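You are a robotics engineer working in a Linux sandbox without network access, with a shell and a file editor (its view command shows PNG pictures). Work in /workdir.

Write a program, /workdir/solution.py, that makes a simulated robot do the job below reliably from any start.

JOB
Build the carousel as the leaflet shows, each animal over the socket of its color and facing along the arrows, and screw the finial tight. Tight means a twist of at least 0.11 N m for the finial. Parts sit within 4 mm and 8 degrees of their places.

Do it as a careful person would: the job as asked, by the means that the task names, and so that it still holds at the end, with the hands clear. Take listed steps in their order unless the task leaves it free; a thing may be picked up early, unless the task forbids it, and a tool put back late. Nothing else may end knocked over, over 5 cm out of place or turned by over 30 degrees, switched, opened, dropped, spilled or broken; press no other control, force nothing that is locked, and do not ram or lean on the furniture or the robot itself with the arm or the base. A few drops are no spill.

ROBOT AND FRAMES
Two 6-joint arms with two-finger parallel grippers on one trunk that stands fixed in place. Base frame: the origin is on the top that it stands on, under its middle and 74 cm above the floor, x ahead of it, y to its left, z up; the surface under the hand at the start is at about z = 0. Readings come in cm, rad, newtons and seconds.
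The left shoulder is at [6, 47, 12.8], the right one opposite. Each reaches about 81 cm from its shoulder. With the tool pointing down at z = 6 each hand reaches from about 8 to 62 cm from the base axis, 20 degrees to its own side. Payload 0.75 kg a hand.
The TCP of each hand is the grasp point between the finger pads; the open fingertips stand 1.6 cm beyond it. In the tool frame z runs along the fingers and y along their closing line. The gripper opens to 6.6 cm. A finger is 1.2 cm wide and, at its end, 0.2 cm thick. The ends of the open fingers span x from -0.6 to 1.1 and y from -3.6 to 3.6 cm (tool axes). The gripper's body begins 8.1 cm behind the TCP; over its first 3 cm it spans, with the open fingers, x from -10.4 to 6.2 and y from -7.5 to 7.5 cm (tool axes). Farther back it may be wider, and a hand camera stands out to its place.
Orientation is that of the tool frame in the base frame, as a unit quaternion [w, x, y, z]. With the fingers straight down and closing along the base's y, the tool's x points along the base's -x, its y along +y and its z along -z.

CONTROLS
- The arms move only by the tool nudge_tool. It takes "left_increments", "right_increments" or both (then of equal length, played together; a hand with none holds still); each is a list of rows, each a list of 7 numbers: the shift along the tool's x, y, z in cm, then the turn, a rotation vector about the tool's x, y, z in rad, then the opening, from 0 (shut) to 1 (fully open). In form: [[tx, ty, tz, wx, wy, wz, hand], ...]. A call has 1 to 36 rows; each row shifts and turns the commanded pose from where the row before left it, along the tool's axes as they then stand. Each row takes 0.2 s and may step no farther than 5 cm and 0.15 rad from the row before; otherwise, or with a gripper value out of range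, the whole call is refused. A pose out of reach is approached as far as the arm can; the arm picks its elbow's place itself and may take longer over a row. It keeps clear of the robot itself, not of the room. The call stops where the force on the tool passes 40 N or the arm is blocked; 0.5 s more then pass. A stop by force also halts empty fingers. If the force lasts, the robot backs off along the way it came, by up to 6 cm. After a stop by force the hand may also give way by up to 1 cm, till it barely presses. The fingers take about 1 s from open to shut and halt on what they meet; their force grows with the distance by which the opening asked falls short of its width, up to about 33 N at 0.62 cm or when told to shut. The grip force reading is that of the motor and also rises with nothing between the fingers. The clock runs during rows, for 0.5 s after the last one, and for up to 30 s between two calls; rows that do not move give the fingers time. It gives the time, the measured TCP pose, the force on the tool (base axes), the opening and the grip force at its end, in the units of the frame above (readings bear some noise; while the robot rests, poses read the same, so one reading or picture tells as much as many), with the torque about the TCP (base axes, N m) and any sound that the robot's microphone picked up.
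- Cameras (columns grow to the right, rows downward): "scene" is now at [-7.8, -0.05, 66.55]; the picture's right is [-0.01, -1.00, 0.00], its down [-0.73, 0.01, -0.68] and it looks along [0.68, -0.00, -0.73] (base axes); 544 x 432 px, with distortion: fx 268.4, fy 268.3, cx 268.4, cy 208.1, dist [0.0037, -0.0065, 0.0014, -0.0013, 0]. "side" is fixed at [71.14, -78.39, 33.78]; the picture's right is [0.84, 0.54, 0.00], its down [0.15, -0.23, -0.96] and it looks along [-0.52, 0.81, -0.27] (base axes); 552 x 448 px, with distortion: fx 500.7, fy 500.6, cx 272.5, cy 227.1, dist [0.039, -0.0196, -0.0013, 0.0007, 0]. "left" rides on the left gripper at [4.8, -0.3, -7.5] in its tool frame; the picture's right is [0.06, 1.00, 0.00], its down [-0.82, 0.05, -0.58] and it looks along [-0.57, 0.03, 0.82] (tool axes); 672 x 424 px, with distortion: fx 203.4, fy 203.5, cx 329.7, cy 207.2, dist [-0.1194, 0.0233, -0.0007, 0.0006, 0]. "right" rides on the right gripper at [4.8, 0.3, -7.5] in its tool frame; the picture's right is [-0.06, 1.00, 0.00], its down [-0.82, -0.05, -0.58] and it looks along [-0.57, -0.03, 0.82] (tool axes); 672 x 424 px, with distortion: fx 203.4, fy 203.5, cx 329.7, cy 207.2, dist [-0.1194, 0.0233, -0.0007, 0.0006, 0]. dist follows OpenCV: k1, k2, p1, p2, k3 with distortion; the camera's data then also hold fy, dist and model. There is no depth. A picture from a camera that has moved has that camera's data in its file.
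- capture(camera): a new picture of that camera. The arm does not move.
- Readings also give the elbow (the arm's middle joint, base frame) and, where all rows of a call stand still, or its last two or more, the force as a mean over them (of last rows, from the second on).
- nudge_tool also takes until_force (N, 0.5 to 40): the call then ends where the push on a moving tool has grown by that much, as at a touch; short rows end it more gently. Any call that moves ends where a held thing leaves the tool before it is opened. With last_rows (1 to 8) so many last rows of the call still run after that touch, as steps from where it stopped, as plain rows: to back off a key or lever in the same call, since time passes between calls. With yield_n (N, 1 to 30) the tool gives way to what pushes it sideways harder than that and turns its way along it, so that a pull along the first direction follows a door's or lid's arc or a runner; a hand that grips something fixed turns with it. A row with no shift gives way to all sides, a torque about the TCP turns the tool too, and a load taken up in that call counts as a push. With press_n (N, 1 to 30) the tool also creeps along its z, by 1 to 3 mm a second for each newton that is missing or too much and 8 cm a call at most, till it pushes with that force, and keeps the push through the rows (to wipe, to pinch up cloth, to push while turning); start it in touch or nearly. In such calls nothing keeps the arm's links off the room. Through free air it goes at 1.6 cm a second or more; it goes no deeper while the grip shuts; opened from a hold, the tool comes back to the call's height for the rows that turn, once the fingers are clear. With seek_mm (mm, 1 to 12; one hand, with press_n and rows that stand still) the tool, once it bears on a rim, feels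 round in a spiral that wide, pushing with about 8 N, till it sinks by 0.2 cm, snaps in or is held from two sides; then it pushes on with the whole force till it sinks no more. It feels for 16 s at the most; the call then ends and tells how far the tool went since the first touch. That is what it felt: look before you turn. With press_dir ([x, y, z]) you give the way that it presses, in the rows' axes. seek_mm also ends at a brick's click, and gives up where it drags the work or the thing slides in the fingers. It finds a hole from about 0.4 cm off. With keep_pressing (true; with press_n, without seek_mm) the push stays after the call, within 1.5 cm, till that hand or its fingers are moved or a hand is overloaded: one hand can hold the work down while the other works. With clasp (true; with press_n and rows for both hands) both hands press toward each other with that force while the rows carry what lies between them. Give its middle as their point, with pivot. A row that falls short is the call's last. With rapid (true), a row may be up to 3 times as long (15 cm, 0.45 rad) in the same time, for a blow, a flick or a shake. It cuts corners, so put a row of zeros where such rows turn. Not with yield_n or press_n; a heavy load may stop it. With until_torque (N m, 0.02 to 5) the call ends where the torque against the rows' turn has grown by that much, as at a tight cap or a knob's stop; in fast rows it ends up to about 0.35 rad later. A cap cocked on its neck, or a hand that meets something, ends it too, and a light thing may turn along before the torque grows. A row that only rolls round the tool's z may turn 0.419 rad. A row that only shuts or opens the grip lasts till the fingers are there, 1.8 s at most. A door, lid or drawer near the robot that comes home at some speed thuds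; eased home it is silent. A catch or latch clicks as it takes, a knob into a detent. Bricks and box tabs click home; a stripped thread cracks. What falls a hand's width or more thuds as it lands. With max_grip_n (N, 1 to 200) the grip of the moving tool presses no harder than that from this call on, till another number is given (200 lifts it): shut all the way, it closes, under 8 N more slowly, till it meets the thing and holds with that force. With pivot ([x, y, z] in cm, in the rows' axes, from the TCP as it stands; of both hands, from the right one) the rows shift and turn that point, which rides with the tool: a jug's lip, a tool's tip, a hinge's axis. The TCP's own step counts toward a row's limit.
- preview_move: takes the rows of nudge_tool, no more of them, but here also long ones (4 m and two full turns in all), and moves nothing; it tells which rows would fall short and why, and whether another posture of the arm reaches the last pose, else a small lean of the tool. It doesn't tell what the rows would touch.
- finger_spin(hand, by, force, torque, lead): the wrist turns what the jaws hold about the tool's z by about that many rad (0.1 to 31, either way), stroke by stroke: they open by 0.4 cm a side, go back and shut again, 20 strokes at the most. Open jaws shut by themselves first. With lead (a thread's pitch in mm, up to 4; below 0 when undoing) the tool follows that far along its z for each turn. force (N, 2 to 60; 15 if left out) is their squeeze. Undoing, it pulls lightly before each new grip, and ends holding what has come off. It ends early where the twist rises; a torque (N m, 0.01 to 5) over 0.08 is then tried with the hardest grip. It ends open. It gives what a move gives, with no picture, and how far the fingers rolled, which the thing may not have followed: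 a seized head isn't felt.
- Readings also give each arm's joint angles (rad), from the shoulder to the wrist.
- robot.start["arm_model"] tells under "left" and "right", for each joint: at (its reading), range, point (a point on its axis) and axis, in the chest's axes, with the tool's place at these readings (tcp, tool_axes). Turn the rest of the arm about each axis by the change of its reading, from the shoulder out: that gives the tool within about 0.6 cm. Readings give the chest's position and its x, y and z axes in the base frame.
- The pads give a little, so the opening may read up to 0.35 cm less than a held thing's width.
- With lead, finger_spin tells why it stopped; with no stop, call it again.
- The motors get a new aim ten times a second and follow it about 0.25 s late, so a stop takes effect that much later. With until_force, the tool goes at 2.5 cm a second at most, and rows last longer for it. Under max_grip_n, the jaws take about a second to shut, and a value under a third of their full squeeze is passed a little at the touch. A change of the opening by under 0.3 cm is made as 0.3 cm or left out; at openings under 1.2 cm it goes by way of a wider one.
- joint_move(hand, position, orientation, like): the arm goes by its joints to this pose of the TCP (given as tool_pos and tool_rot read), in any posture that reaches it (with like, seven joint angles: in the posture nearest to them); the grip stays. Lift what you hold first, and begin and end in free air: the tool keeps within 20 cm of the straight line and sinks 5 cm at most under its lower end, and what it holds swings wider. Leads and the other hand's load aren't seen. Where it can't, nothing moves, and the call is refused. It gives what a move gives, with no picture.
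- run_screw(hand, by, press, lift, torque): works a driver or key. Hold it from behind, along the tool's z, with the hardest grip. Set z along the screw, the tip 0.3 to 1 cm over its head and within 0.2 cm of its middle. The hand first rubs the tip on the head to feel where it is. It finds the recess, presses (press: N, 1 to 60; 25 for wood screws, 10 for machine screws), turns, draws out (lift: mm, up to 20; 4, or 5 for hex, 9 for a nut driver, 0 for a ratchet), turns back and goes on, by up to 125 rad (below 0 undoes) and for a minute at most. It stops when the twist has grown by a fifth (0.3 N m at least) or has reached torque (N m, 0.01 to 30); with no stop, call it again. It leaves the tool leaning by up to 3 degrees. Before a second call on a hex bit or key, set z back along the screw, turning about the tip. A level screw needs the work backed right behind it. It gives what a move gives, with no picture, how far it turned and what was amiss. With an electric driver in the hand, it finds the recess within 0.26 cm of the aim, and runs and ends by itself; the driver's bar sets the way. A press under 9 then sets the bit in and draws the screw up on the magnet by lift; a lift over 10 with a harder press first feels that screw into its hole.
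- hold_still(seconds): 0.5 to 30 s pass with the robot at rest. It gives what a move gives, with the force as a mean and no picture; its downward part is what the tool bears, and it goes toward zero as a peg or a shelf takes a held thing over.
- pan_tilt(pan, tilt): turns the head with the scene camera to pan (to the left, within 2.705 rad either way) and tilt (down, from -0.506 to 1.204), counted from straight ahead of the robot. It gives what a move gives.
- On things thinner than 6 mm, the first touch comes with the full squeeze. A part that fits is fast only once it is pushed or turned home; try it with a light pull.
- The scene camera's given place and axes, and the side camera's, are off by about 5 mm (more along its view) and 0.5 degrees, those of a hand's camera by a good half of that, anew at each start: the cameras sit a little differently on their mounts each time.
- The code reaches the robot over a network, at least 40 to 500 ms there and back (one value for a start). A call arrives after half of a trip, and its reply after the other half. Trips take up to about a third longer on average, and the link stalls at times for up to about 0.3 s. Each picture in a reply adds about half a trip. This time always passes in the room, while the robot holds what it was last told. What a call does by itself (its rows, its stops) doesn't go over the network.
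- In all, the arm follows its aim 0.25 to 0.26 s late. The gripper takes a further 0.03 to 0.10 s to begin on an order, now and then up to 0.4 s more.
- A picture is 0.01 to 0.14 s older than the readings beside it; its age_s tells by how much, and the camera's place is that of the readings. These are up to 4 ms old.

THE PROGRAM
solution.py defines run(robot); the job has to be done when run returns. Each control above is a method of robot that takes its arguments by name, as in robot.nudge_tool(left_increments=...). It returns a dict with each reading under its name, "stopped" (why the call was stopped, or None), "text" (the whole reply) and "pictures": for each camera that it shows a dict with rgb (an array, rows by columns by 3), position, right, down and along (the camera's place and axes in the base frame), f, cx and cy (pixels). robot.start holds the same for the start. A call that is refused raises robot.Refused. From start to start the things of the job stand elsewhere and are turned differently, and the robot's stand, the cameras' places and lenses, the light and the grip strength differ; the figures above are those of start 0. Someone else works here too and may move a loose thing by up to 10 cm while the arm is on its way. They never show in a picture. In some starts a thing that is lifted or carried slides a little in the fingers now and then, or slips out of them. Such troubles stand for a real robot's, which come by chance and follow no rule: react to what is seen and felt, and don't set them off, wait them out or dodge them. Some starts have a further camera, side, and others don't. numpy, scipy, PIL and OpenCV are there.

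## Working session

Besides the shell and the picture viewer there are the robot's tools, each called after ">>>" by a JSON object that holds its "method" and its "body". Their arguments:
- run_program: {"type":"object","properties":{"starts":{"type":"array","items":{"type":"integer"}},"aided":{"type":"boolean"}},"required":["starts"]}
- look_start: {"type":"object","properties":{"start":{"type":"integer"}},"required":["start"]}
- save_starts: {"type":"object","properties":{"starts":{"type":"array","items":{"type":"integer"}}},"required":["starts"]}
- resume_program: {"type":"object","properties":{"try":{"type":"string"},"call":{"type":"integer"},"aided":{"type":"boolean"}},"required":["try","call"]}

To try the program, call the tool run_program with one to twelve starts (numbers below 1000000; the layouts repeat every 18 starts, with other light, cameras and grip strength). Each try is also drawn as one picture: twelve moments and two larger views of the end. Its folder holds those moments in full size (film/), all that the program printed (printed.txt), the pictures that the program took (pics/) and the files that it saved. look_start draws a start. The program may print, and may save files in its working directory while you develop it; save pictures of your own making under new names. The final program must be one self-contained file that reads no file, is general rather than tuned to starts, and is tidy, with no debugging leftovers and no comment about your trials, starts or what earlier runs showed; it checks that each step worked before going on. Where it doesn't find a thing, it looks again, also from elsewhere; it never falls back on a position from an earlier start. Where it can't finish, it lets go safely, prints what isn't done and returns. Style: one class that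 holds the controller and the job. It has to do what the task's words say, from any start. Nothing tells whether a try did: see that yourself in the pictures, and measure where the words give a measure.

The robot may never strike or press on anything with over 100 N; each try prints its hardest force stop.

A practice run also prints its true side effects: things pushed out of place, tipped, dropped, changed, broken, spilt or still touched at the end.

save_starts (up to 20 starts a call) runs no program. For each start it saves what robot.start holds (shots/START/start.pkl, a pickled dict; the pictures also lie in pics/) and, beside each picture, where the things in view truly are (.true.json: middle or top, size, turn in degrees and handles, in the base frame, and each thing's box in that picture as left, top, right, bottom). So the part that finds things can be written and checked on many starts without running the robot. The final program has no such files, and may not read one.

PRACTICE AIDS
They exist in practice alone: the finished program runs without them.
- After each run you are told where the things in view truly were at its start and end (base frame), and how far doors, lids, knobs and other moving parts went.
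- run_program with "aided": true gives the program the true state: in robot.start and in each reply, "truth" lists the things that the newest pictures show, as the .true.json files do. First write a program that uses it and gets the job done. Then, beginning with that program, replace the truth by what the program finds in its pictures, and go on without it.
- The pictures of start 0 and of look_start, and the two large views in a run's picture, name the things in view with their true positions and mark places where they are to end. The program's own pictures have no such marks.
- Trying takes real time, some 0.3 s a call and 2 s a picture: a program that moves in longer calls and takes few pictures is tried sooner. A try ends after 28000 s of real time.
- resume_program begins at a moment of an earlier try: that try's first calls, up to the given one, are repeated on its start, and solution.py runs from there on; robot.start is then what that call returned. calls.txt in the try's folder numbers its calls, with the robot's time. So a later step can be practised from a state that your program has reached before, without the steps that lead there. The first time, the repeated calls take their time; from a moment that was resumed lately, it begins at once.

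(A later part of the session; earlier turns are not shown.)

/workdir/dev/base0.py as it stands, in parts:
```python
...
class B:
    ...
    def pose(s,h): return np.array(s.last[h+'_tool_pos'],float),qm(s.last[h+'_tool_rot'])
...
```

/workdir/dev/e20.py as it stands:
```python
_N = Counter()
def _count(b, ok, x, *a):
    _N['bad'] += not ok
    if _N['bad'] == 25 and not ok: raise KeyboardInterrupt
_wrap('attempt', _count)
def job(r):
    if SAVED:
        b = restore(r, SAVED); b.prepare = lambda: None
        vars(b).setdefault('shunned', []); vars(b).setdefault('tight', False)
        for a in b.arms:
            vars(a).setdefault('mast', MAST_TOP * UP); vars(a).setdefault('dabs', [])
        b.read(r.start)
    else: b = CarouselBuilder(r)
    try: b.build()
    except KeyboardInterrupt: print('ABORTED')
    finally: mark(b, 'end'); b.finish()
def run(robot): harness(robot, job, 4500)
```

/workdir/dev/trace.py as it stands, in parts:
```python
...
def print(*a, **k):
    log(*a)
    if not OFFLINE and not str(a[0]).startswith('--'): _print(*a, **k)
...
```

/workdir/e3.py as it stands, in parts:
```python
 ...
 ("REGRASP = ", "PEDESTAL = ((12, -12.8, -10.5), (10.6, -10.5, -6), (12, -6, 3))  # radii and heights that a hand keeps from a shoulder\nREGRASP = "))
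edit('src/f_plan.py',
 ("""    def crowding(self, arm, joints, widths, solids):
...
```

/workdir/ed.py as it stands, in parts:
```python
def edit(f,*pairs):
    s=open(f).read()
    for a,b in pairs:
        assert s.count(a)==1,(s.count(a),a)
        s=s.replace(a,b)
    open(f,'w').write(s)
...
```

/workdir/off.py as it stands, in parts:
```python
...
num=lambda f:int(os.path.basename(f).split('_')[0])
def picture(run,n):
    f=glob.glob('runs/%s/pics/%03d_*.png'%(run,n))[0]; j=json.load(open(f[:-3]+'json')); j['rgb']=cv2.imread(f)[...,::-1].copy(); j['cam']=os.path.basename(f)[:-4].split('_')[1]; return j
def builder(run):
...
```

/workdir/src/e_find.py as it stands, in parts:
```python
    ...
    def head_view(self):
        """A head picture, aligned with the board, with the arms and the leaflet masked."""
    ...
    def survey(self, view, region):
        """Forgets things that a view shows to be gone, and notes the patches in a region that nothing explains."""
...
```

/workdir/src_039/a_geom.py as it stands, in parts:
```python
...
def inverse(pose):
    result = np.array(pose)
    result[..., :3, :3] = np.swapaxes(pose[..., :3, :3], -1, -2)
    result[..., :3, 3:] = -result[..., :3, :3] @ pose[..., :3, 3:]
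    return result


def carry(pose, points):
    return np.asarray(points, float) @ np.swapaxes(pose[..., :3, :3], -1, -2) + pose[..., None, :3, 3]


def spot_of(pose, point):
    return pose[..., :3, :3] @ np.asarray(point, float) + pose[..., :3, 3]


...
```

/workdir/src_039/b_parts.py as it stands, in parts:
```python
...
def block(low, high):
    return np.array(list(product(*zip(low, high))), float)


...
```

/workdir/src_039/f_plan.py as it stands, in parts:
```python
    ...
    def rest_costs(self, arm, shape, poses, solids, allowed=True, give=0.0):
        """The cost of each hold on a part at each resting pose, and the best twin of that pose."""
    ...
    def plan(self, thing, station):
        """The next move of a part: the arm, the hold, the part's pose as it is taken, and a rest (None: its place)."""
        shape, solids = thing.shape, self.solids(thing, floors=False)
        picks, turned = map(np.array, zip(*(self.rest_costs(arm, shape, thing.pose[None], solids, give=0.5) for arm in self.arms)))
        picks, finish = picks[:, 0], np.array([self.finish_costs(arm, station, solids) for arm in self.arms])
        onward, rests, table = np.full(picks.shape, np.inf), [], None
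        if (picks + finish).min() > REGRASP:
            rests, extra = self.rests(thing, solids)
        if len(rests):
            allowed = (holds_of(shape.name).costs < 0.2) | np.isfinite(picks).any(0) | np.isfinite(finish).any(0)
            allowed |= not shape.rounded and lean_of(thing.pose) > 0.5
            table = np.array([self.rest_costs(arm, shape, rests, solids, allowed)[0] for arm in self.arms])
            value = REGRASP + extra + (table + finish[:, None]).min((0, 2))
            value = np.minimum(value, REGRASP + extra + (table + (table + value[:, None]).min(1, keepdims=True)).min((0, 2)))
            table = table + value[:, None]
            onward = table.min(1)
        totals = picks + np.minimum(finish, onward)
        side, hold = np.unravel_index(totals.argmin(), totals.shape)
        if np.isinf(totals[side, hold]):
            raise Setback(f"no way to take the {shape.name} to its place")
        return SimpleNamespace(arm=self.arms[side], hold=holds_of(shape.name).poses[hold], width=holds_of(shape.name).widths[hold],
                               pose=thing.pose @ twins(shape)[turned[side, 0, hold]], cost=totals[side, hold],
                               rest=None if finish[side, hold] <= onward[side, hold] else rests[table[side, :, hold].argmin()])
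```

```bash
cd /workdir; cat > p.py <<'E'
from ed import edit
edit('src/f_plan.py',("""        picks, turned = map(np.array, zip(*(self.rest_costs(arm, shape, thing.pose[None], solids, give=0.5) for arm in self.arms)))
""","""        for give in (0.5, 1.0):  # a part that lies against another leaves no room to spare
            picks, turned = map(np.array, zip(*(self.rest_costs(arm, shape, thing.pose[None], solids, give=give) for arm in self.arms)))
            if np.isfinite(picks).any():
                break
"""))
E
python3 p.py; python3 build.py dev/e20.py; timeout 100 python3 t21.py 0 | tail -2; python3 build.py; timeout 80 python3 t107.py | grep -a "plan\|ERR"; diff <(cat src_039/*) <(cat src/*) | grep '^[<>]' | cut -c1-150; rm -rf src_040; cp -r src src_040; md5sum solution.py
```

```text
Not done: screwing the finial tight
2247 3875.1000000000004
plan right 64.26061504608 True
> FLATTERY = 0.05  # how much those looser colors raise the score of any fit
<     """Lets the washed-out faces of a small part near a spot count as painted."""
>     """A copy of a view in which the washed-out faces of a small part near a spot count as painted."""
>     view = SimpleNamespace(**{**vars(view), "paints": dict(view.paints)})
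>         for thing in self.things:
>             if not thing.sure and thing.shape.radius > 5:  # a rough outline may cover a small part beside it
>                 self.examine(thing)
<             shape, pose, score = identify([allow_glare(view, shape, spot) for view in views], shapes, spot)
<             score -= 0.05  # the looser colors flatter any fit
<         if score < 0.55:
>             views = [allow_glare(view, shape, spot) for view in views]
>             shape, pose, score = identify(views, shapes, spot)
>             score -= FLATTERY
>         if score < 0.55 or self.mounted(shape, pose):
>     def mounted(self, shape, pose):
>         """Whether a part found in a pose is one that is known to sit there already."""
>         ways = [spot_of(t.pose, shape.middle) - spot_of(pose, shape.middle) for t in self.things if t.seated and t.shape is shape]
>         return any(length(way) < 3 and abs(way[2]) < 0.6 for way in ways)
> 
<         picks, turned = map(np.array, zip(*(self.rest_costs(arm, shape, thing.pose[None], solids, give=0.5) for arm in self.arms)))
>         for give in (0.5, 1.0):  # a part that lies against another leaves no room to spare
>             picks, turned = map(np.array, zip(*(self.rest_costs(arm, shape, thing.pose[None], solids, give=give) for arm in self.arms)))
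>             if np.isfinite(picks).any():
>                 break
<             share -= 0.05  # the looser colors flatter any fit
>             share -= FLATTERY
<         arm.share, arm.tries, arm.dabs = 1.0, 0, []
>         arm.first_hold, arm.share, arm.tries, arm.dabs = arm.hold, 1.0, 0, []
<         pose, arm.share = best_fit(view, shape, guesses, spread, reaches, pads, enough=min(0.7, 0.85 * arm.share))
>         search = shape, guesses, spread, reaches, pads, min(0.7, 0.85 * arm.share)
>         pose, arm.share = best_fit(view, *search)
>         if shape in SMALL_PARTS and shape is not FINIAL and length(untwist(inverse(guesses[0]) @ pose)[3:]) > 0.25:
>             other, share = best_fit(allow_glare(view, shape, pose[:3, 3]), *search)  # glare may feign a swing
>             if share - FLATTERY > arm.share:
>                 pose, arm.share = other, share
<         thing, solids, extra = arm.load, self.solids(arm.load, floors=False), [0.0]
<         if rests is None:
>         thing, solids, extra, anywhere = arm.load, self.solids(arm.load, floors=False), [0.0], rests is None
>         if anywhere:
>             if anywhere:
>                 arm.hold, arm.share = arm.first_hold, 1.0  # so odd a hold is more likely a wrong measurement
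<         """Sets the finial on the mast and gives it a first turn, until it holds against a light pull."""
>         """Sets the finial on the mast and gives it a first turn, until it holds against a light pull or stalls the hand."""
<             axis, doubtful = shift(self.tip(arm)), self.tip(arm)[2] > mouth[2] + 0.4
<             turns = turn(Z, np.linspace(0, -FIRST_TURN, 9)[1:])
<             self.glide(arm, self.solve(arm, axis @ turns @ inverse(axis) @ shift(-0.2 * UP) @ self.tool(arm))[0], free=False)
<             height = self.tip(arm)[2]
<             self.nod(arm, [height + 0.9], free=False)
<             rise = self.tip(arm)[2] - height
<             if rise < 0.35 and (doubtful or rise > 0.15):
<                 self.nod(arm, [height + 1.5], free=False)
<             if self.tip(arm)[2] < height + 0.35:
>             try:
>                 if self.first_turn(arm, doubtful=self.tip(arm)[2] > mouth[2] + 0.4):
>                     return True
>                 self.slide(arm, shift(0.5 * UP) @ start)
>             except Setback:
<             self.slide(arm, shift(0.5 * UP) @ start)
> 
>     def first_turn(self, arm, doubtful):
>         """Turns the finial a little on the mast; tells whether it then holds against a light pull."""
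>         axis, turns = shift(self.tip(arm)), turn(Z, np.linspace(0, -FIRST_TURN, 9)[1:])
>         self.glide(arm, self.solve(arm, axis @ turns @ inverse(axis) @ shift(-0.2 * UP) @ self.tool(arm))[0], free=False)
>         height = self.tip(arm)[2]
>         self.nod(arm, [height + 0.9], free=False)
>         rise = self.tip(arm)[2] - height
>         if rise < 0.35 and (doubtful or rise > 0.15):
>             self.nod(arm, [height + 1.5], free=False)
>         return self.tip(arm)[2] < height + 0.35
01f30fa3205d55b8ff3393b071fedfbc  solution.py
```

>>> {"method": "run_program", "body": {"starts": [130,2003,132,45009,136,180012,141,9016,127,540008]}}

```text
start 130: the program ran to its end; ended at 1691 s after 1045 calls; force stops 0; side effects: none; picture: runs/040_start130/film.png
truly, at the start (base frame, cm): brass washer middle [26.0, 17.0, 2.2], turned -90.0 degrees; carousel platform middle [43.5, 26.5, 2.7], turned -70.0 degrees; column drum middle [51.5, 1.5, 3.0], turned 163.0 degrees; column drum middle [49.2, 9.0, 3.0], turned -90.0 degrees; striped canopy middle [43.5, -17.5, 3.3], turned -90.0 degrees; crown ring middle [42.8, -32.8, 1.8], turned 177.0 degrees; carousel pole middle [29.0, 41.0, 5.8], turned -90.0 degrees; short bead middle [18.0, -9.4, 0.6], turned 19.0 degrees; wooden duck middle [30.7, -28.0, 3.1], turned 24.0 degrees; carousel pole middle [35.0, 41.0, 5.8], turned -90.0 degrees; long bead middle [26.2, -20.3, 2.6], turned 179.0 degrees; wooden whale middle [18.0, 14.6, 1.6], turned -118.0 degrees; carousel pole middle [41.0, 41.0, 5.8], turned -90.0 degrees; short bead middle [37.7, -29.3, 1.8], turned 21.0 degrees; wooden rabbit middle [26.3, 50.2, 0.8], turned -177.0 degrees; carousel pole middle [47.0, 41.0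, 5.8], turned -90.0 degrees
truly, at the end (base frame, cm): brass washer middle [34.5, 4.6, 3.6], turned 164.0 degrees; carousel platform middle [34.4, 4.6, 5.3], turned 172.0 degrees; column drum middle [34.5, 4.6, 8.6], turned -153.0 degrees; column drum middle [34.5, 4.6, 12.2], turned -65.0 degrees; striped canopy middle [34.5, 4.6, 16.1], turned -148.0 degrees; crown ring middle [34.5, 4.6, 18.8], turned 119.0 degrees; carousel pole middle [28.7, 5.5, 9.2], turned 83.0 degrees; short bead middle [35.3, 10.4, 6.6], turned 22.0 degrees; wooden duck middle [35.3, 10.3, 9.1], turned 171.0 degrees; carousel pole middle [33.6, -1.0, 9.2], turned -174.0 degrees; long bead middle [28.7, 5.4, 7.4], turned -88.0 degrees; wooden whale middle [28.7, 5.5, 10.4], turned -100.0 degrees; carousel pole middle [40.2, 3.7, 9.2], turned -116.0 degrees; short bead middle [33.6, -1.0, 6.6], turned -80.0 degrees; wooden rabbit middle [33.5, -1.0, 9.2], turned -9.0 degrees; carousel pole middle [35.3, 10.4, 9.2], turned -155.0 degrees
Setback: the pole does not go in
Setback: the short bead does not go in
The carousel is built, and the finial is tight.

start 2003: the program ran to its end; ended at 1709 s after 1033 calls; force stops 0; side effects: none; picture: runs/040_start2003/film.png
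truly, at the start (base frame, cm): brass washer middle [26.0, 17.0, 2.2], turned -90.0 degrees; carousel platform middle [43.5, 26.5, 2.7], turned -70.0 degrees; column drum middle [50.4, 3.4, 3.0], turned -112.0 degrees; column drum middle [51.1, 9.3, 3.0], turned -76.0 degrees; striped canopy middle [43.5, -17.5, 3.3], turned -90.0 degrees; crown ring middle [54.3, -34.6, 1.2], turned 71.0 degrees; carousel pole middle [29.0, 41.0, 5.8], turned -90.0 degrees; short bead middle [19.2, -25.9, 0.6], turned -157.0 degrees; wooden duck middle [30.9, -40.0, 0.8], turned -31.0 degrees; carousel pole middle [35.0, 41.0, 5.8], turned -90.0 degrees; long bead middle [23.8, -10.5, 2.6], turned -63.0 degrees; wooden whale middle [16.3, -7.2, 1.6], turned -32.0 degrees; carousel pole middle [41.0, 41.0, 5.8], turned -90.0 degrees; short bead middle [39.2, -36.1, 1.8], turned -85.0 degrees; wooden rabbit middle [19.7, 41.1, 2.0], turned -14.0 degrees; carousel pole middle [47.0, 41.0, 5.8], turned -90.0 degrees
truly, at the end (base frame, cm): brass washer middle [34.3, 4.5, 3.6], turned 155.0 degrees; carousel platform middle [34.3, 4.5, 5.3], turned 162.0 degrees; column drum middle [34.3, 4.5, 8.6], turned -71.0 degrees; column drum middle [34.3, 4.5, 12.2], turned -50.0 degrees; striped canopy middle [34.3, 4.5, 16.1], turned -19.0 degrees; crown ring middle [34.3, 4.5, 18.8], turned 127.0 degrees; carousel pole middle [28.8, 6.3, 9.2], turned -104.0 degrees; short bead middle [36.1, 10.0, 6.6], turned 174.0 degrees; wooden duck middle [36.2, 10.0, 9.1], turned 162.0 degrees; carousel pole middle [32.6, -1.1, 9.2], turned -10.0 degrees; long bead middle [28.8, 6.2, 7.4], turned -28.0 degrees; wooden whale middle [28.9, 6.3, 10.4], turned -109.0 degrees; carousel pole middle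 [39.9, 2.7, 9.2], turned -123.0 degrees; short bead middle [32.6, -1.1, 6.6], turned -105.0 degrees; wooden rabbit middle [32.6, -1.1, 9.2], turned -15.0 degrees; carousel pole middle [36.2, 10.0, 9.2], turned -148.0 degrees
Setback: the pole does not go in
Setback: the rabbit does not show in its place
The carousel is built, and the finial is tight.

start 132: the program ran to its end; ended at 2356 s after 1424 calls; force stops 0; side effects: none; picture: runs/040_start132/film.png
truly, at the start (base frame, cm): brass washer middle [26.0, 12.0, 2.2], turned -90.0 degrees; carousel platform middle [43.5, 21.5, 2.7], turned -70.0 degrees; column drum middle [49.1, 5.4, 3.0], turned -13.0 degrees; column drum middle [48.5, -0.6, 3.0], turned 0.0 degrees; striped canopy middle [43.5, -22.5, 3.3], turned -90.0 degrees; crown ring middle [36.8, -43.3, 1.3], turned 20.0 degrees; carousel pole middle [29.0, 36.0, 5.8], turned -90.0 degrees; short bead middle [30.6, -31.3, 1.8], turned -4.0 degrees; wooden duck middle [20.0, -12.2, 0.8], turned -64.0 degrees; carousel pole middle [35.0, 36.0, 5.8], turned -90.0 degrees; long bead middle [20.4, -31.9, 1.4], turned 81.0 degrees; wooden whale middle [26.9, 43.9, 0.8], turned -21.0 degrees; carousel pole middle [41.0, 36.0, 5.8], turned -90.0 degrees; short bead middle [54.7, -39.5, 0.6], turned 166.0 degrees; wooden rabbit middle [17.9, 13.0, 2.0], turned 12.0 degrees; carousel pole middle [47.0, 36.0, 5.8], turned -90.0 degrees
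truly, at the end (base frame, cm): brass washer middle [33.8, -0.5, 3.6], turned -14.0 degrees; carousel platform middle [33.8, -0.5, 5.3], turned 179.0 degrees; column drum middle [33.8, -0.5, 8.6], turned 34.0 degrees; column drum middle [33.8, -0.5, 12.2], turned 27.0 degrees; striped canopy middle [33.8, -0.5, 16.1], turned -156.0 degrees; crown ring middle [33.7, -0.5, 18.8], turned 141.0 degrees; carousel pole middle [28.0, -0.4, 9.2], turned -96.0 degrees; short bead middle [33.9, 5.3, 6.6], turned 57.0 degrees; wooden duck middle [33.9, 5.2, 9.1], turned 178.0 degrees; carousel pole middle [33.7, -6.3, 9.2], turned -42.0 degrees; long bead middle [28.0, -0.4, 7.4], turned -85.0 degrees; wooden whale middle [27.9, -0.4, 10.4], turned -88.0 degrees; carousel pole middle [39.6, -0.6, 9.2], turned -106.0 degrees; short bead middle [33.7, -6.3, 6.6], turned -160.0 degrees; wooden rabbit middle [33.7, -6.2, 9.2], turned -2.0 degrees; carousel pole middle [33.9, 5.2, 9.2], turned -150.0 degrees
Setback: the platform is no longer where it was
Setback: the platform is not in view
Setback: the platform is not in view
Setback: the platform is not in view
Setback: the yellow drum does not go in
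Setback: the pole does not go in
Setback: the fingers have missed the short bead
Setback: the canopy does not show in its place
Setback: the canopy does not show in its place
Setback: the canopy does not show in its place
The carousel is built, and the finial is tight.

start 45009: the program ran to its end; ended at 1818 s after 1119 calls; force stops 0; side effects: none; picture: runs/040_start45009/film.png
truly, at the start (base frame, cm): brass washer middle [21.0, 12.0, 2.2], turned -90.0 degrees; carousel platform middle [38.5, 21.5, 2.7], turned -70.0 degrees; column drum middle [46.9, -7.2, 3.0], turned 162.0 degrees; column drum middle [44.1, 5.4, 3.0], turned -90.0 degrees; striped canopy middle [38.5, -22.5, 3.3], turned -90.0 degrees; crown ring middle [46.4, -40.3, 1.8], turned 48.0 degrees; carousel pole middle [24.0, 36.0, 5.8], turned -90.0 degrees; short bead middle [15.1, -9.9, 0.6], turned -91.0 degrees; wooden duck middle [28.6, -38.3, 3.1], turned -117.0 degrees; carousel pole middle [30.0, 36.0, 5.8], turned -90.0 degrees; long bead middle [17.7, -5.7, 2.6], turned -118.0 degrees; wooden whale middle [15.2, 1.8, 1.6], turned -52.0 degrees; carousel pole middle [36.0, 36.0, 5.8], turned -90.0 degrees; short bead middle [40.9, -33.9, 1.8], turned 91.0 degrees; wooden rabbit middle [21.7, 32.0, 3.2], turned 16.0 degrees; carousel pole middle [42.0, 36.0, 5.8], turned -90.0 degrees
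truly, at the end (base frame, cm): brass washer middle [29.3, -0.5, 3.6], turned -40.0 degrees; carousel platform middle [29.3, -0.5, 5.3], turned 172.0 degrees; column drum middle [29.3, -0.5, 8.6], turned -143.0 degrees; column drum middle [29.3, -0.5, 12.2], turned -58.0 degrees; striped canopy middle [29.3, -0.4, 16.1], turned 10.0 degrees; crown ring middle [29.3, -0.4, 18.8], turned 163.0 degrees; carousel pole middle [23.6, 0.4, 9.2], turned -7.0 degrees; short bead middle [30.2, 5.3, 6.6], turned -9.0 degrees; wooden duck middle [30.2, 5.3, 9.1], turned 170.0 degrees; carousel pole middle [28.5, -6.2, 9.2], turned -26.0 degrees; long bead middle [35.1, -1.3, 7.4], turned -156.0 degrees; wooden whale middle [23.5, 0.4, 10.4], turned -100.0 degrees; carousel pole middle [35.1, -1.3, 9.2], turned -117.0 degrees; short bead middle [28.5, -6.2, 6.6], turned 82.0 degrees; wooden rabbit middle [28.5, -6.2, 9.2], turned -9.0 degrees; carousel pole middle [30.2, 5.3, 9.2], turned -145.0 degrees
Setback: the crown ring does not go in
Setback: the crown ring does not go in
The carousel is built, and the finial is tight.

start 136: the program ran to its end; ended at 3649 s after 1682 calls; force stops 0; side effects: none; picture: runs/040_start136/film.png
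truly, at the start (base frame, cm): brass washer middle [21.0, 12.0, 2.2], turned -90.0 degrees; carousel platform middle [38.5, 21.5, 2.7], turned -70.0 degrees; column drum middle [41.6, -4.9, 3.0], turned -126.0 degrees; column drum middle [42.2, 2.4, 3.0], turned 125.0 degrees; striped canopy middle [38.5, -22.5, 3.3], turned -90.0 degrees; crown ring middle [43.1, -38.6, 1.8], turned -178.0 degrees; carousel pole middle [24.0, 36.0, 5.8], turned -90.0 degrees; short bead middle [25.7, -40.4, 1.8], turned -72.0 degrees; wooden duck middle [17.7, -36.2, 3.1], turned 2.0 degrees; carousel pole middle [30.0, 36.0, 5.8], turned -90.0 degrees; long bead middle [12.5, -35.8, 0.9], turned -178.0 degrees; wooden whale middle [11.8, 11.6, 1.6], turned 63.0 degrees; carousel pole middle [36.0, 36.0, 5.8], turned -90.0 degrees; short bead middle [38.0, -43.7, 0.6], turned 87.0 degrees; wooden rabbit middle [12.6, -3.3, 2.0], turned 39.0 degrees; carousel pole middle [42.0, 36.0, 5.8], turned -90.0 degrees
truly, at the end (base frame, cm): brass washer middle [29.5, -0.9, 3.6], turned -62.0 degrees; carousel platform middle [29.5, -0.9, 5.3], turned -179.0 degrees; column drum middle [29.5, -0.9, 8.6], turned -113.0 degrees; column drum middle [29.5, -0.9, 12.2], turned 126.0 degrees; striped canopy middle [38.5, -22.5, 3.3], turned -90.0 degrees; crown ring middle [43.1, -38.6, 1.8], turned -178.0 degrees; carousel pole middle [23.7, -0.9, 9.2], turned -75.0 degrees; short bead middle [29.5, 4.9, 6.6], turned 126.0 degrees; wooden duck middle [17.8, -36.2, 3.1], turned 2.0 degrees; carousel pole middle [29.6, -6.7, 9.2], turned 17.0 degrees; long bead middle [12.5, -35.8, 0.9], turned -178.0 degrees; wooden whale middle [11.8, 11.6, 1.6], turned 63.0 degrees; carousel pole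 middle [35.3, -0.8, 9.2], turned -86.0 degrees; short bead middle [37.3, -53.6, 0.6], turned 108.0 degrees; wooden rabbit middle [12.6, -3.3, 2.0], turned 39.0 degrees; carousel pole middle [29.4, 4.9, 9.2], turned -31.0 degrees
Setback: the washer does not go in
Setback: the washer does not go in
Setback: the fingers have missed the short bead
Setback: the short bead is not in view
Setback: the short bead is not in view
Setback: the short bead is not in view
Setback: the short bead is not in view
Setback: the short bead is not in view
Setback: the short bead is not in view
Setback: the short bead is not in view
Setback: the short bead is not in view
Setback: the short bead is not in view
Setback: the short bead is not in view
Setback: the short bead is not in view
Setback: the short bead is not in view
Setback: the short bead is not in view
Setback: the short bead is not in view
Setback: the short bead is not in view
Setback: the short bead is not in view
Setback: the short bead is not in view
Setback: the short bead is not in view
Setback: the short bead is not in view
Not done: the short bead at the pink socket
Not done: the long bead at the green socket
Not done: the long bead at the blue socket
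Not done: the rabbit at the pink socket
Not done: the duck at the yellow socket
Not done: the snail at the green socket
Not done: the whale at the blue socket
Not done: the canopy
Not done: the crown ring
Not done: the finial
Not done: screwing the finial tight

start 180012: the program ran to its end; ended at 1629 s after 907 calls; force stops 0; side effects: none; picture: runs/040_start180012/film.png
truly, at the start (base frame, cm): brass washer middle [26.0, 17.0, 2.2], turned -90.0 degrees; carousel platform middle [40.2, 26.5, 2.7], turned -83.0 degrees; column drum middle [46.7, 4.0, 3.0], turned 52.0 degrees; column drum middle [47.5, 9.8, 3.0], turned -157.0 degrees; striped canopy middle [43.5, -17.5, 3.3], turned -90.0 degrees; crown ring middle [49.2, -34.7, 1.8], turned 22.0 degrees; carousel pole middle [29.0, 41.0, 5.8], turned -90.0 degrees; short bead middle [23.4, -30.8, 1.8], turned -177.0 degrees; wooden duck middle [21.0, -20.2, 2.5], turned -36.0 degrees; carousel pole middle [35.0, 41.0, 5.8], turned -90.0 degrees; long bead middle [16.8, -14.8, 1.4], turned 52.0 degrees; wooden whale middle [18.6, 28.3, 1.6], turned -89.0 degrees; carousel pole middle [41.0, 41.0, 5.8], turned -90.0 degrees; short bead middle [38.1, -32.0, 1.8], turned -90.0 degrees; wooden rabbit middle [18.8, 10.5, 2.0], turned 128.0 degrees; carousel pole middle [47.0, 41.0, 5.8], turned -90.0 degrees
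truly, at the end (base frame, cm): brass washer middle [34.6, 4.6, 3.6], turned 107.0 degrees; carousel platform middle [34.6, 4.6, 5.3], turned -8.0 degrees; column drum middle [34.6, 4.6, 8.6], turned 75.0 degrees; column drum middle [34.6, 4.6, 12.2], turned -150.0 degrees; striped canopy middle [34.5, 4.6, 16.1], turned -38.0 degrees; crown ring middle [34.6, 4.6, 18.8], turned 107.0 degrees; carousel pole middle [40.3, 3.7, 9.2], turned 98.0 degrees; short bead middle [33.8, -1.1, 6.6], turned 37.0 degrees; wooden duck middle [33.9, -1.0, 9.1], turned -7.0 degrees; carousel pole middle [35.4, 10.4, 9.2], turned -7.0 degrees; long bead middle [40.3, 3.8, 7.4], turned 47.0 degrees; wooden whale middle [40.3, 3.7, 10.4], turned 84.0 degrees; carousel pole middle [28.8, 5.5, 9.2], turned -35.0 degrees; short bead middle [35.3, 10.4, 6.6], turned 172.0 degrees; wooden rabbit middle [35.4, 10.4, 9.2], turned 172.0 degrees; carousel pole middle [33.8, -1.1, 9.2], turned -139.0 degrees
Setback: the long bead does not go in
The carousel is built, and the finial is tight.

start 141: the program ran to its end; ended at 2001 s after 1022 calls; force stops 0; side effects: none; picture: runs/040_start141/film.png
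truly, at the start (base frame, cm): brass washer middle [26.0, 17.0, 2.2], turned -90.0 degrees; carousel platform middle [43.5, 26.5, 2.7], turned -70.0 degrees; column drum middle [50.2, -5.4, 3.0], turned 39.0 degrees; column drum middle [46.7, 11.2, 3.0], turned -128.0 degrees; striped canopy middle [43.5, -17.5, 3.3], turned -90.0 degrees; crown ring middle [36.5, -38.8, 1.3], turned -1.0 degrees; carousel pole middle [29.0, 41.0, 5.8], turned -90.0 degrees; short bead middle [15.5, -35.2, 0.6], turned -24.0 degrees; wooden duck middle [29.2, -30.0, 3.1], turned 144.0 degrees; carousel pole middle [35.0, 41.0, 5.8], turned -90.0 degrees; long bead middle [22.8, -25.9, 2.6], turned -101.0 degrees; wooden whale middle [20.1, 7.0, 0.8], turned 93.0 degrees; carousel pole middle [41.0, 41.0, 5.8], turned -90.0 degrees; short bead middle [36.3, -29.9, 1.8], turned 165.0 degrees; wooden rabbit middle [25.0, 23.8, 3.2], turned -130.0 degrees; carousel pole middle [47.0, 41.0, 5.8], turned -90.0 degrees
truly, at the end (base frame, cm): brass washer middle [34.6, 4.5, 3.6], turned -179.0 degrees; carousel platform middle [34.6, 4.5, 5.3], turned -177.0 degrees; column drum middle [34.6, 4.5, 8.6], turned 75.0 degrees; column drum middle [34.6, 4.5, 12.2], turned -47.0 degrees; striped canopy middle [34.6, 4.5, 16.1], turned -35.0 degrees; crown ring middle [34.6, 4.5, 18.8], turned -166.0 degrees; carousel pole middle [28.8, 4.1, 9.2], turned 92.0 degrees; wooden duck middle [34.3, 10.1, 9.1], turned -176.0 degrees; carousel pole middle [34.9, -1.3, 9.2], turned -2.0 degrees; long bead middle [28.9, 4.2, 7.4], turned 151.0 degrees; wooden whale middle [28.9, 4.1, 10.4], turned -86.0 degrees; carousel pole middle [40.4, 4.8, 9.2], turned -104.0 degrees; short bead middle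 [35.0, -1.3, 6.6], turned 71.0 degrees; wooden rabbit middle [34.9, -1.4, 9.2], turned 2.0 degrees; carousel pole middle [34.4, 10.1, 9.2], turned 131.0 degrees; long bead middle [40.4, 4.8, 7.4], turned 81.0 degrees
Setback: the pole does not go in
The carousel is built, and the finial is tight.

start 9016: the program ran to its end; ended at 1558 s after 969 calls; force stops 0; side effects: none; picture: runs/040_start9016/film.png
truly, at the start (base frame, cm): brass washer middle [26.0, 17.0, 2.2], turned -90.0 degrees; carousel platform middle [43.5, 26.5, 2.7], turned -70.0 degrees; column drum middle [49.2, 0.0, 3.0], turned -90.0 degrees; column drum middle [49.0, 5.9, 3.0], turned -130.0 degrees; striped canopy middle [43.5, -17.5, 3.3], turned -90.0 degrees; crown ring middle [44.4, -38.3, 1.2], turned 16.0 degrees; carousel pole middle [29.0, 41.0, 5.8], turned -90.0 degrees; short bead middle [18.0, -36.1, 0.6], turned 10.0 degrees; wooden duck middle [19.8, -9.3, 1.9], turned -179.0 degrees; carousel pole middle [35.0, 41.0, 5.8], turned -90.0 degrees; long bead middle [24.2, -30.9, 2.6], turned -62.0 degrees; wooden whale middle [17.4, 29.3, 1.6], turned -25.0 degrees; carousel pole middle [41.0, 41.0, 5.8], turned -90.0 degrees; short bead middle [38.9, -35.9, 1.8], turned -62.0 degrees; wooden rabbit middle [25.7, 24.0, 3.2], turned -111.0 degrees; carousel pole middle [47.0, 41.0, 5.8], turned -90.0 degrees
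truly, at the end (base frame, cm): brass washer middle [34.5, 4.6, 3.6], turned 162.0 degrees; carousel platform middle [34.5, 4.5, 5.3], turned 179.0 degrees; column drum middle [34.5, 4.5, 8.6], turned -32.0 degrees; column drum middle [34.5, 4.5, 12.2], turned -54.0 degrees; striped canopy middle [34.6, 4.6, 16.1], turned -115.0 degrees; crown ring middle [34.6, 4.6, 18.8], turned 177.0 degrees; carousel pole middle [28.7, 4.6, 9.2], turned -177.0 degrees; short bead middle [34.6, 10.3, 6.6], turned -171.0 degrees; wooden duck middle [34.4, 10.2, 9.1], turned -180.0 degrees; carousel pole middle [34.4, -1.3, 9.2], turned 4.0 degrees; long bead middle [40.2, 4.5, 7.4], turned 77.0 degrees; wooden whale middle [28.8, 4.6, 10.4], turned -88.0 degrees; carousel pole middle [40.3, 4.4, 9.2], turned -115.0 degrees; short bead middle [34.4, -1.2, 6.6], turned -73.0 degrees; wooden rabbit middle [34.4, -1.2, 9.2], turned -2.0 degrees; carousel pole middle [34.5, 10.3, 9.2], turned -135.0 degrees
Setback: the long bead does not go in
The carousel is built, and the finial is tight.

start 127: the program ran to its end; ended at 3277 s after 2093 calls; force stops 0; side effects: none; picture: runs/040_start127/film.png
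truly, at the start (base frame, cm): brass washer middle [26.0, 17.0, 2.2], turned -90.0 degrees; carousel platform middle [43.5, 26.5, 2.7], turned -70.0 degrees; column drum middle [49.2, 0.0, 3.0], turned -90.0 degrees; column drum middle [51.3, 10.9, 3.0], turned -161.0 degrees; striped canopy middle [41.8, -16.7, 3.3], turned -167.0 degrees; crown ring middle [54.4, -34.2, 1.2], turned 106.0 degrees; carousel pole middle [29.0, 41.0, 5.8], turned -90.0 degrees; short bead middle [22.8, -34.1, 1.8], turned -52.0 degrees; wooden duck middle [18.6, -4.1, 0.8], turned 65.0 degrees; carousel pole middle [35.0, 41.0, 5.8], turned -90.0 degrees; long bead middle [26.7, -25.5, 2.6], turned 18.0 degrees; wooden whale middle [20.4, 16.2, 1.9], turned -49.0 degrees; carousel pole middle [41.0, 41.0, 5.8], turned -90.0 degrees; short bead middle [46.9, -40.6, 0.6], turned 45.0 degrees; wooden rabbit middle [24.9, 31.6, 3.2], turned 143.0 degrees; carousel pole middle [47.0, 41.0, 5.8], turned -90.0 degrees
truly, at the end (base frame, cm): brass washer middle [34.4, 4.7, 3.6], turned -20.0 degrees; carousel platform middle [34.4, 4.7, 5.3], turned 177.0 degrees; column drum middle [34.4, 4.7, 8.6], turned -60.0 degrees; column drum middle [34.4, 4.7, 12.2], turned -125.0 degrees; striped canopy middle [34.4, 4.6, 16.1], turned -108.0 degrees; crown ring middle [34.4, 4.6, 18.8], turned 157.0 degrees; carousel pole middle [28.6, 5.0, 9.2], turned 84.0 degrees; short bead middle [34.7, 10.4, 6.6], turned -177.0 degrees; wooden duck middle [34.7, 10.4, 9.1], turned 178.0 degrees; carousel pole middle [34.1, -1.1, 9.2], turned -153.0 degrees; long bead middle [28.7, 5.0, 7.4], turned -72.0 degrees; wooden whale middle [28.6, 5.0, 10.4], turned -91.0 degrees; carousel pole middle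 [40.3, 4.4, 9.2], turned 139.0 degrees; short bead middle [34.1, -1.1, 6.6], turned -86.0 degrees; wooden rabbit middle [34.1, -1.2, 9.2], turned -2.0 degrees; carousel pole middle [34.7, 10.4, 9.2], turned -36.0 degrees
Setback: the platform is no longer where it was
Setback: the platform is not in view
Setback: the platform is not in view
Setback: the platform is not in view
Setback: the platform is not in view
Setback: the platform is not in view
Setback: the platform is not in view
Setback: the platform is not in view
Setback: the platform is not in view
Setback: the platform is not in view
Setback: the platform is not in view
Setback: the platform is not in view
Setback: the platform is not in view
Setback: the platform is not in view
Setback: the pole does not go in
Setback: the pole does not go in
Setback: the snail does not go in
The carousel is built, and the finial is tight.

start 540008: the program ran to its end; ended at 1609 s after 977 calls; force stops 0; side effects: none; picture: runs/040_start540008/film.png
truly, at the start (base frame, cm): brass washer middle [26.0, 17.0, 2.2], turned -90.0 degrees; carousel platform middle [43.5, 26.5, 2.7], turned -70.0 degrees; column drum middle [47.5, -1.1, 3.0], turned -5.0 degrees; column drum middle [50.7, 10.7, 3.0], turned -44.0 degrees; striped canopy middle [43.5, -17.5, 3.3], turned -90.0 degrees; crown ring middle [54.8, -37.2, 1.3], turned 81.0 degrees; carousel pole middle [29.0, 41.0, 5.8], turned -90.0 degrees; short bead middle [10.0, -32.4, 0.6], turned 122.0 degrees; wooden duck middle [19.1, -5.9, 1.9], turned 144.0 degrees; carousel pole middle [35.0, 41.0, 5.8], turned -90.0 degrees; long bead middle [26.5, -37.4, 2.6], turned 41.0 degrees; wooden whale middle [19.8, 32.8, 1.6], turned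 6.0 degrees; carousel pole middle [41.0, 41.0, 5.8], turned -90.0 degrees; short bead middle [35.6, -36.4, 1.8], turned 141.0 degrees; wooden rabbit middle [27.8, 29.4, 3.2], turned -101.0 degrees; carousel pole middle [47.0, 41.0, 5.8], turned -90.0 degrees
truly, at the end (base frame, cm): brass washer middle [34.5, 4.7, 3.6], turned 170.0 degrees; carousel platform middle [34.5, 4.7, 5.3], turned -176.0 degrees; column drum middle [34.5, 4.7, 8.6], turned 37.0 degrees; column drum middle [34.5, 4.7, 12.2], turned -8.0 degrees; striped canopy middle [34.5, 4.7, 16.1], turned -137.0 degrees; crown ring middle [34.5, 4.7, 18.8], turned -117.0 degrees; carousel pole middle [28.9, 4.3, 9.2], turned -102.0 degrees; short bead middle [34.2, 10.4, 6.6], turned -126.0 degrees; wooden duck middle [34.2, 10.4, 9.1], turned -174.0 degrees; carousel pole middle [34.9, -1.1, 9.2], turned -12.0 degrees; long bead middle [28.8, 4.3, 7.4], turned -59.0 degrees; wooden whale middle [28.9, 4.3, 10.4], turned -88.0 degrees; carousel pole middle [40.3, 5.1, 9.2], turned 144.0 degrees; short bead middle [35.0, -1.2, 6.6], turned 78.0 degrees; wooden rabbit middle [34.9, -1.2, 9.2], turned 4.0 degrees; carousel pole middle [34.2, 10.5, 9.2], turned -128.0 degrees
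The carousel is built, and the finial is tight.
```

```bash
cd /workdir; cat t92.py; cat t93.py; timeout 120 python3 t92.py 040; ls v/*040*; md5sum solution.py runs/040_start130/solution.py
```

```text
import sys,glob,json,os,cv2,numpy as np
runs=sorted(glob.glob('runs/%s_start*'%sys.argv[1]))
def pics(d): return sorted(glob.glob(d+'/pics/*.png'),key=lambda f:int(os.path.basename(f).split('_')[0]))
tiles=[];t2=[]
for d in runs:
    P=[f for f in pics(d) if 'left' in f or 'right' in f]
    for f in P[::-1]:
        im=cv2.imread(f); h=cv2.cvtColor(im,cv2.COLOR_BGR2HSV)
        m=((h[...,0]>5)&(h[...,0]<20)&(h[...,1]>170)&(h[...,2]>140)).astype(np.uint8)
        n,l,s,c=cv2.connectedComponentsWithStats(m)
        if n>1 and s[1:,4].max()>900:
            x,y=c[1+s[1:,4].argmax()].astype(int); t=cv2.getRectSubPix(im,(200,200),(float(x),float(y+20))); t=cv2.resize(t,(320,320))
            cv2.putText(t,d[-3:]+' '+os.path.basename(f)[:-4],(4,16),0,0.55,(0,255,0),2); tiles.append(t); break
    e=cv2.imread(sorted(glob.glob(d+'/film/*.png'))[-1]); e=cv2.resize(e[60:260,130:450],(400,250)); cv2.putText(e,d[-3:],(4,16),0,0.6,(0,255,0),2); t2.append(e)
grid=lambda T,c:np.vstack([np.hstack((T+[T[0]*0]*c)[i:i+c]) for i in range(0,len(T),c)])
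cv2.imwrite('v/fin_%s.png'%sys.argv[1],grid(tiles,4)); cv2.imwrite('v/end_%s.png'%sys.argv[1],grid(t2,4))
# the snail in the last close picture that shows it: fit it and the platform in the same picture
import sys,glob,json,os,cv2,numpy as np
import solution as S
END={110:(34.5,4.7,-99),111:(34.5,4.5,-18),112:(34.6,4.6,-95),114:(34.5,-.7,-178),116:(34.5,4.6,179),118:(29.2,-.5,155),119:(29.3,-.5,168),120:(34.5,4.6,1),121:(29.4,-.4,-8),122:(34.4,4.6,-175),124:(34.5,4.6,141),125:(34.5,4.6,170)}
def pics(d): return sorted(glob.glob(d+'/pics/*.png'),key=lambda f:int(os.path.basename(f).split('_')[0]))
tiles=[]
if __name__!="__main__": END_=END; END={}
for s,(x,y,a) in END.items():
    d='runs/037_start%d'%s; best=[]
    P=[f for f in pics(d) if 'left' in f or 'right' in f]
    plat=S.shift([x,y,3.8])@S.turn(S.Z,a*S.DEG); spot=S.spot_of(plat,S.socket_spot('green')+[0,0,6.4])
    for f in P[::-1][:170]:
        j=json.load(open(f[:-3]+'json')); j['rgb']=cv2.imread(f)[...,::-1].copy()
        v=S.make_view(j,S.picture_pose(j),np.ones(3))
        c=S.carry(S.inverse(v.pose),spot[None])[0]
        if not 5<c[2]<24: continue
        u=S.pixels(v,c); r=int(203*4.2/c[2])
        if not(r<u[0]<672-r and r*.7<u[1]<424-r*.7): continue
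        g=(S.paint_map(v,'green')>.5)[max(0,int(u[1])-r):int(u[1])+r,int(u[0])-r:int(u[0])+r].sum()*(c[2]/203)**2
        if g>5:
            best.append((f,u,r,j['rgb']))
            if len(best)==1: break
    for f,u,r,im in best:
        t=cv2.resize(cv2.getRectSubPix(im[...,::-1].copy(),(int(4.4*r),int(3.6*r)),(float(u[0]),float(u[1]))),(400,327)); cv2.putText(t,'%d %s'%(s,os.path.basename(f)[:-4]),(4,16),0,.55,(0,0,255),2); tiles.append(t)
    print(s,[b[0] for b in best],flush=True)
grid=lambda T,c:np.vstack([np.hstack((T+[T[0]*0]*c)[i:i+c]) for i in range(0,len(T),c)])
cv2.imwrite('v/snail.png',grid(tiles,4))
v/end_040.png
v/fin_040.png
01f30fa3205d55b8ff3393b071fedfbc  solution.py
01f30fa3205d55b8ff3393b071fedfbc  runs/040_start130/solution.py
```

View /workdir/runs/040_start136/film.png

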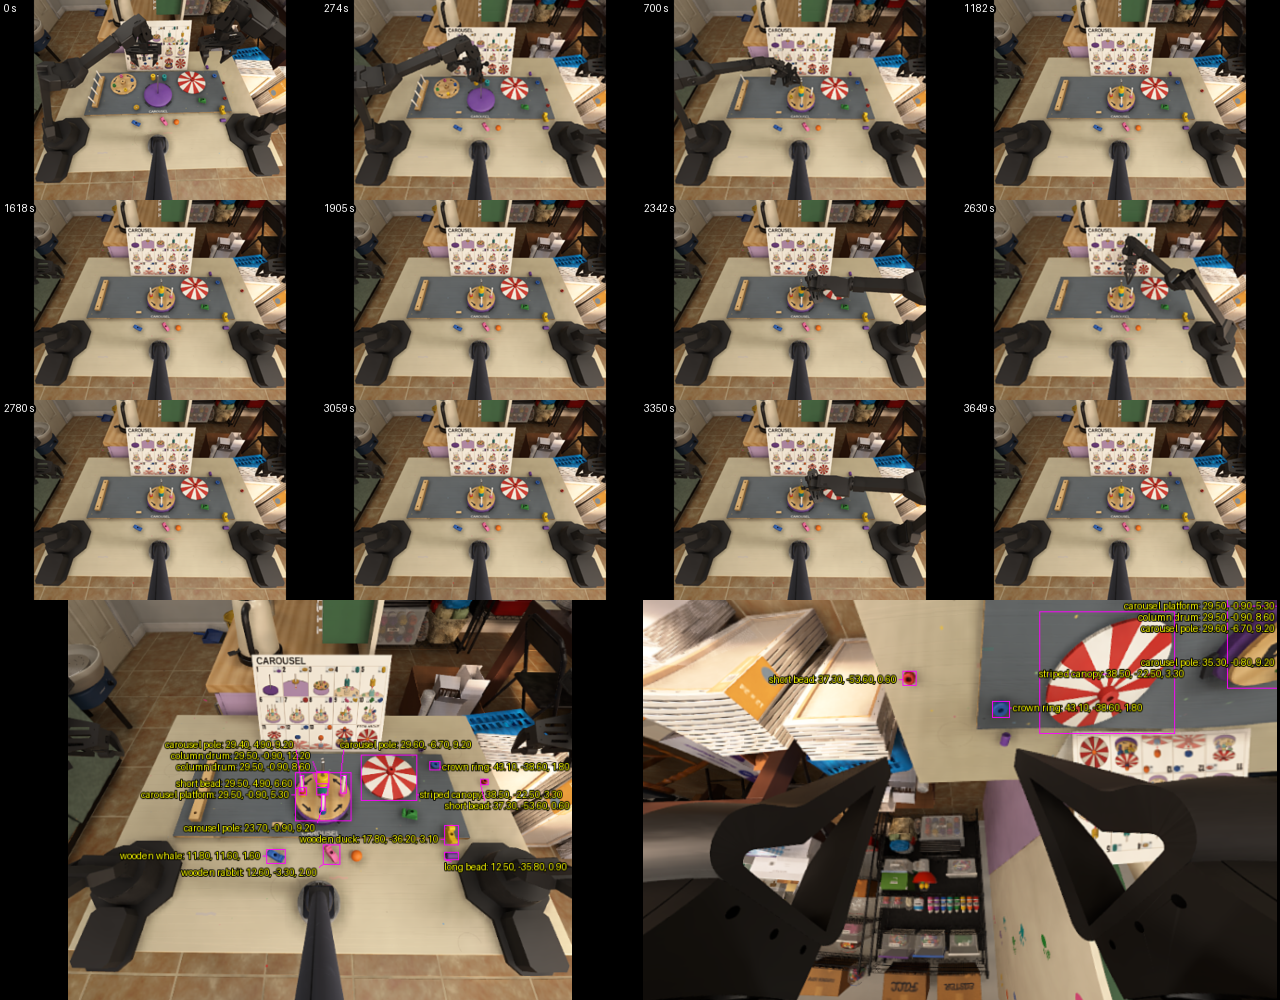

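```bash
cd /workdir; sed -i 's/^END={.*/END={130:(34.4,4.6,172),2003:(34.3,4.5,162),132:(33.8,-.5,179),45009:(29.3,-.5,172),180012:(34.6,4.6,-8),141:(34.6,4.5,-177),9016:(34.5,4.5,179),127:(34.4,4.7,177),540008:(34.5,4.7,-176)}/; s/037_start/040_start/; s/\[:170\]/[:260]/' t93.py; timeout 120 python3 t93.py | cut -c1-70
cat > t108.py <<'E'
from off import *
run='040_start136'; b=builder(run); B=S.inverse(b.to_world)
f=sorted(glob.glob('runs/%s/pics/*scene.png'%run),key=num)[-1]; p=picture(run,num(f)); b.robot.capture=lambda camera:{'pictures':{'scene':p}}
for a in b.arms: a.joints=S.PARKED
for w in (54,57):
    b.things=[]; b.survey(b.head_view(),S.carry(b.to_world,S.block((3,-w,0),(63,w,0))))
    print(w,[np.round(S.spot_of(B,t.pose[:3,3]),1).tolist() for t in b.things if t.shape is S.SHORT_BEAD])
E
timeout 100 python3 t108.py
```

```text
130 ['runs/040_start130/pics/800_right.png']
2003 ['runs/040_start2003/pics/776_right.png']
132 ['runs/040_start132/pics/1205_right.png']
45009 ['runs/040_start45009/pics/783_right.png']
180012 ['runs/040_start180012/pics/672_right.png']
141 ['runs/040_start141/pics/780_right.png']
9016 ['runs/040_start9016/pics/739_right.png']
127 ['runs/040_start127/pics/1867_right.png']
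540008 ['runs/040_start540008/pics/729_right.png']
54 []
57 [[36.8, -53.1, 0.0]]
```

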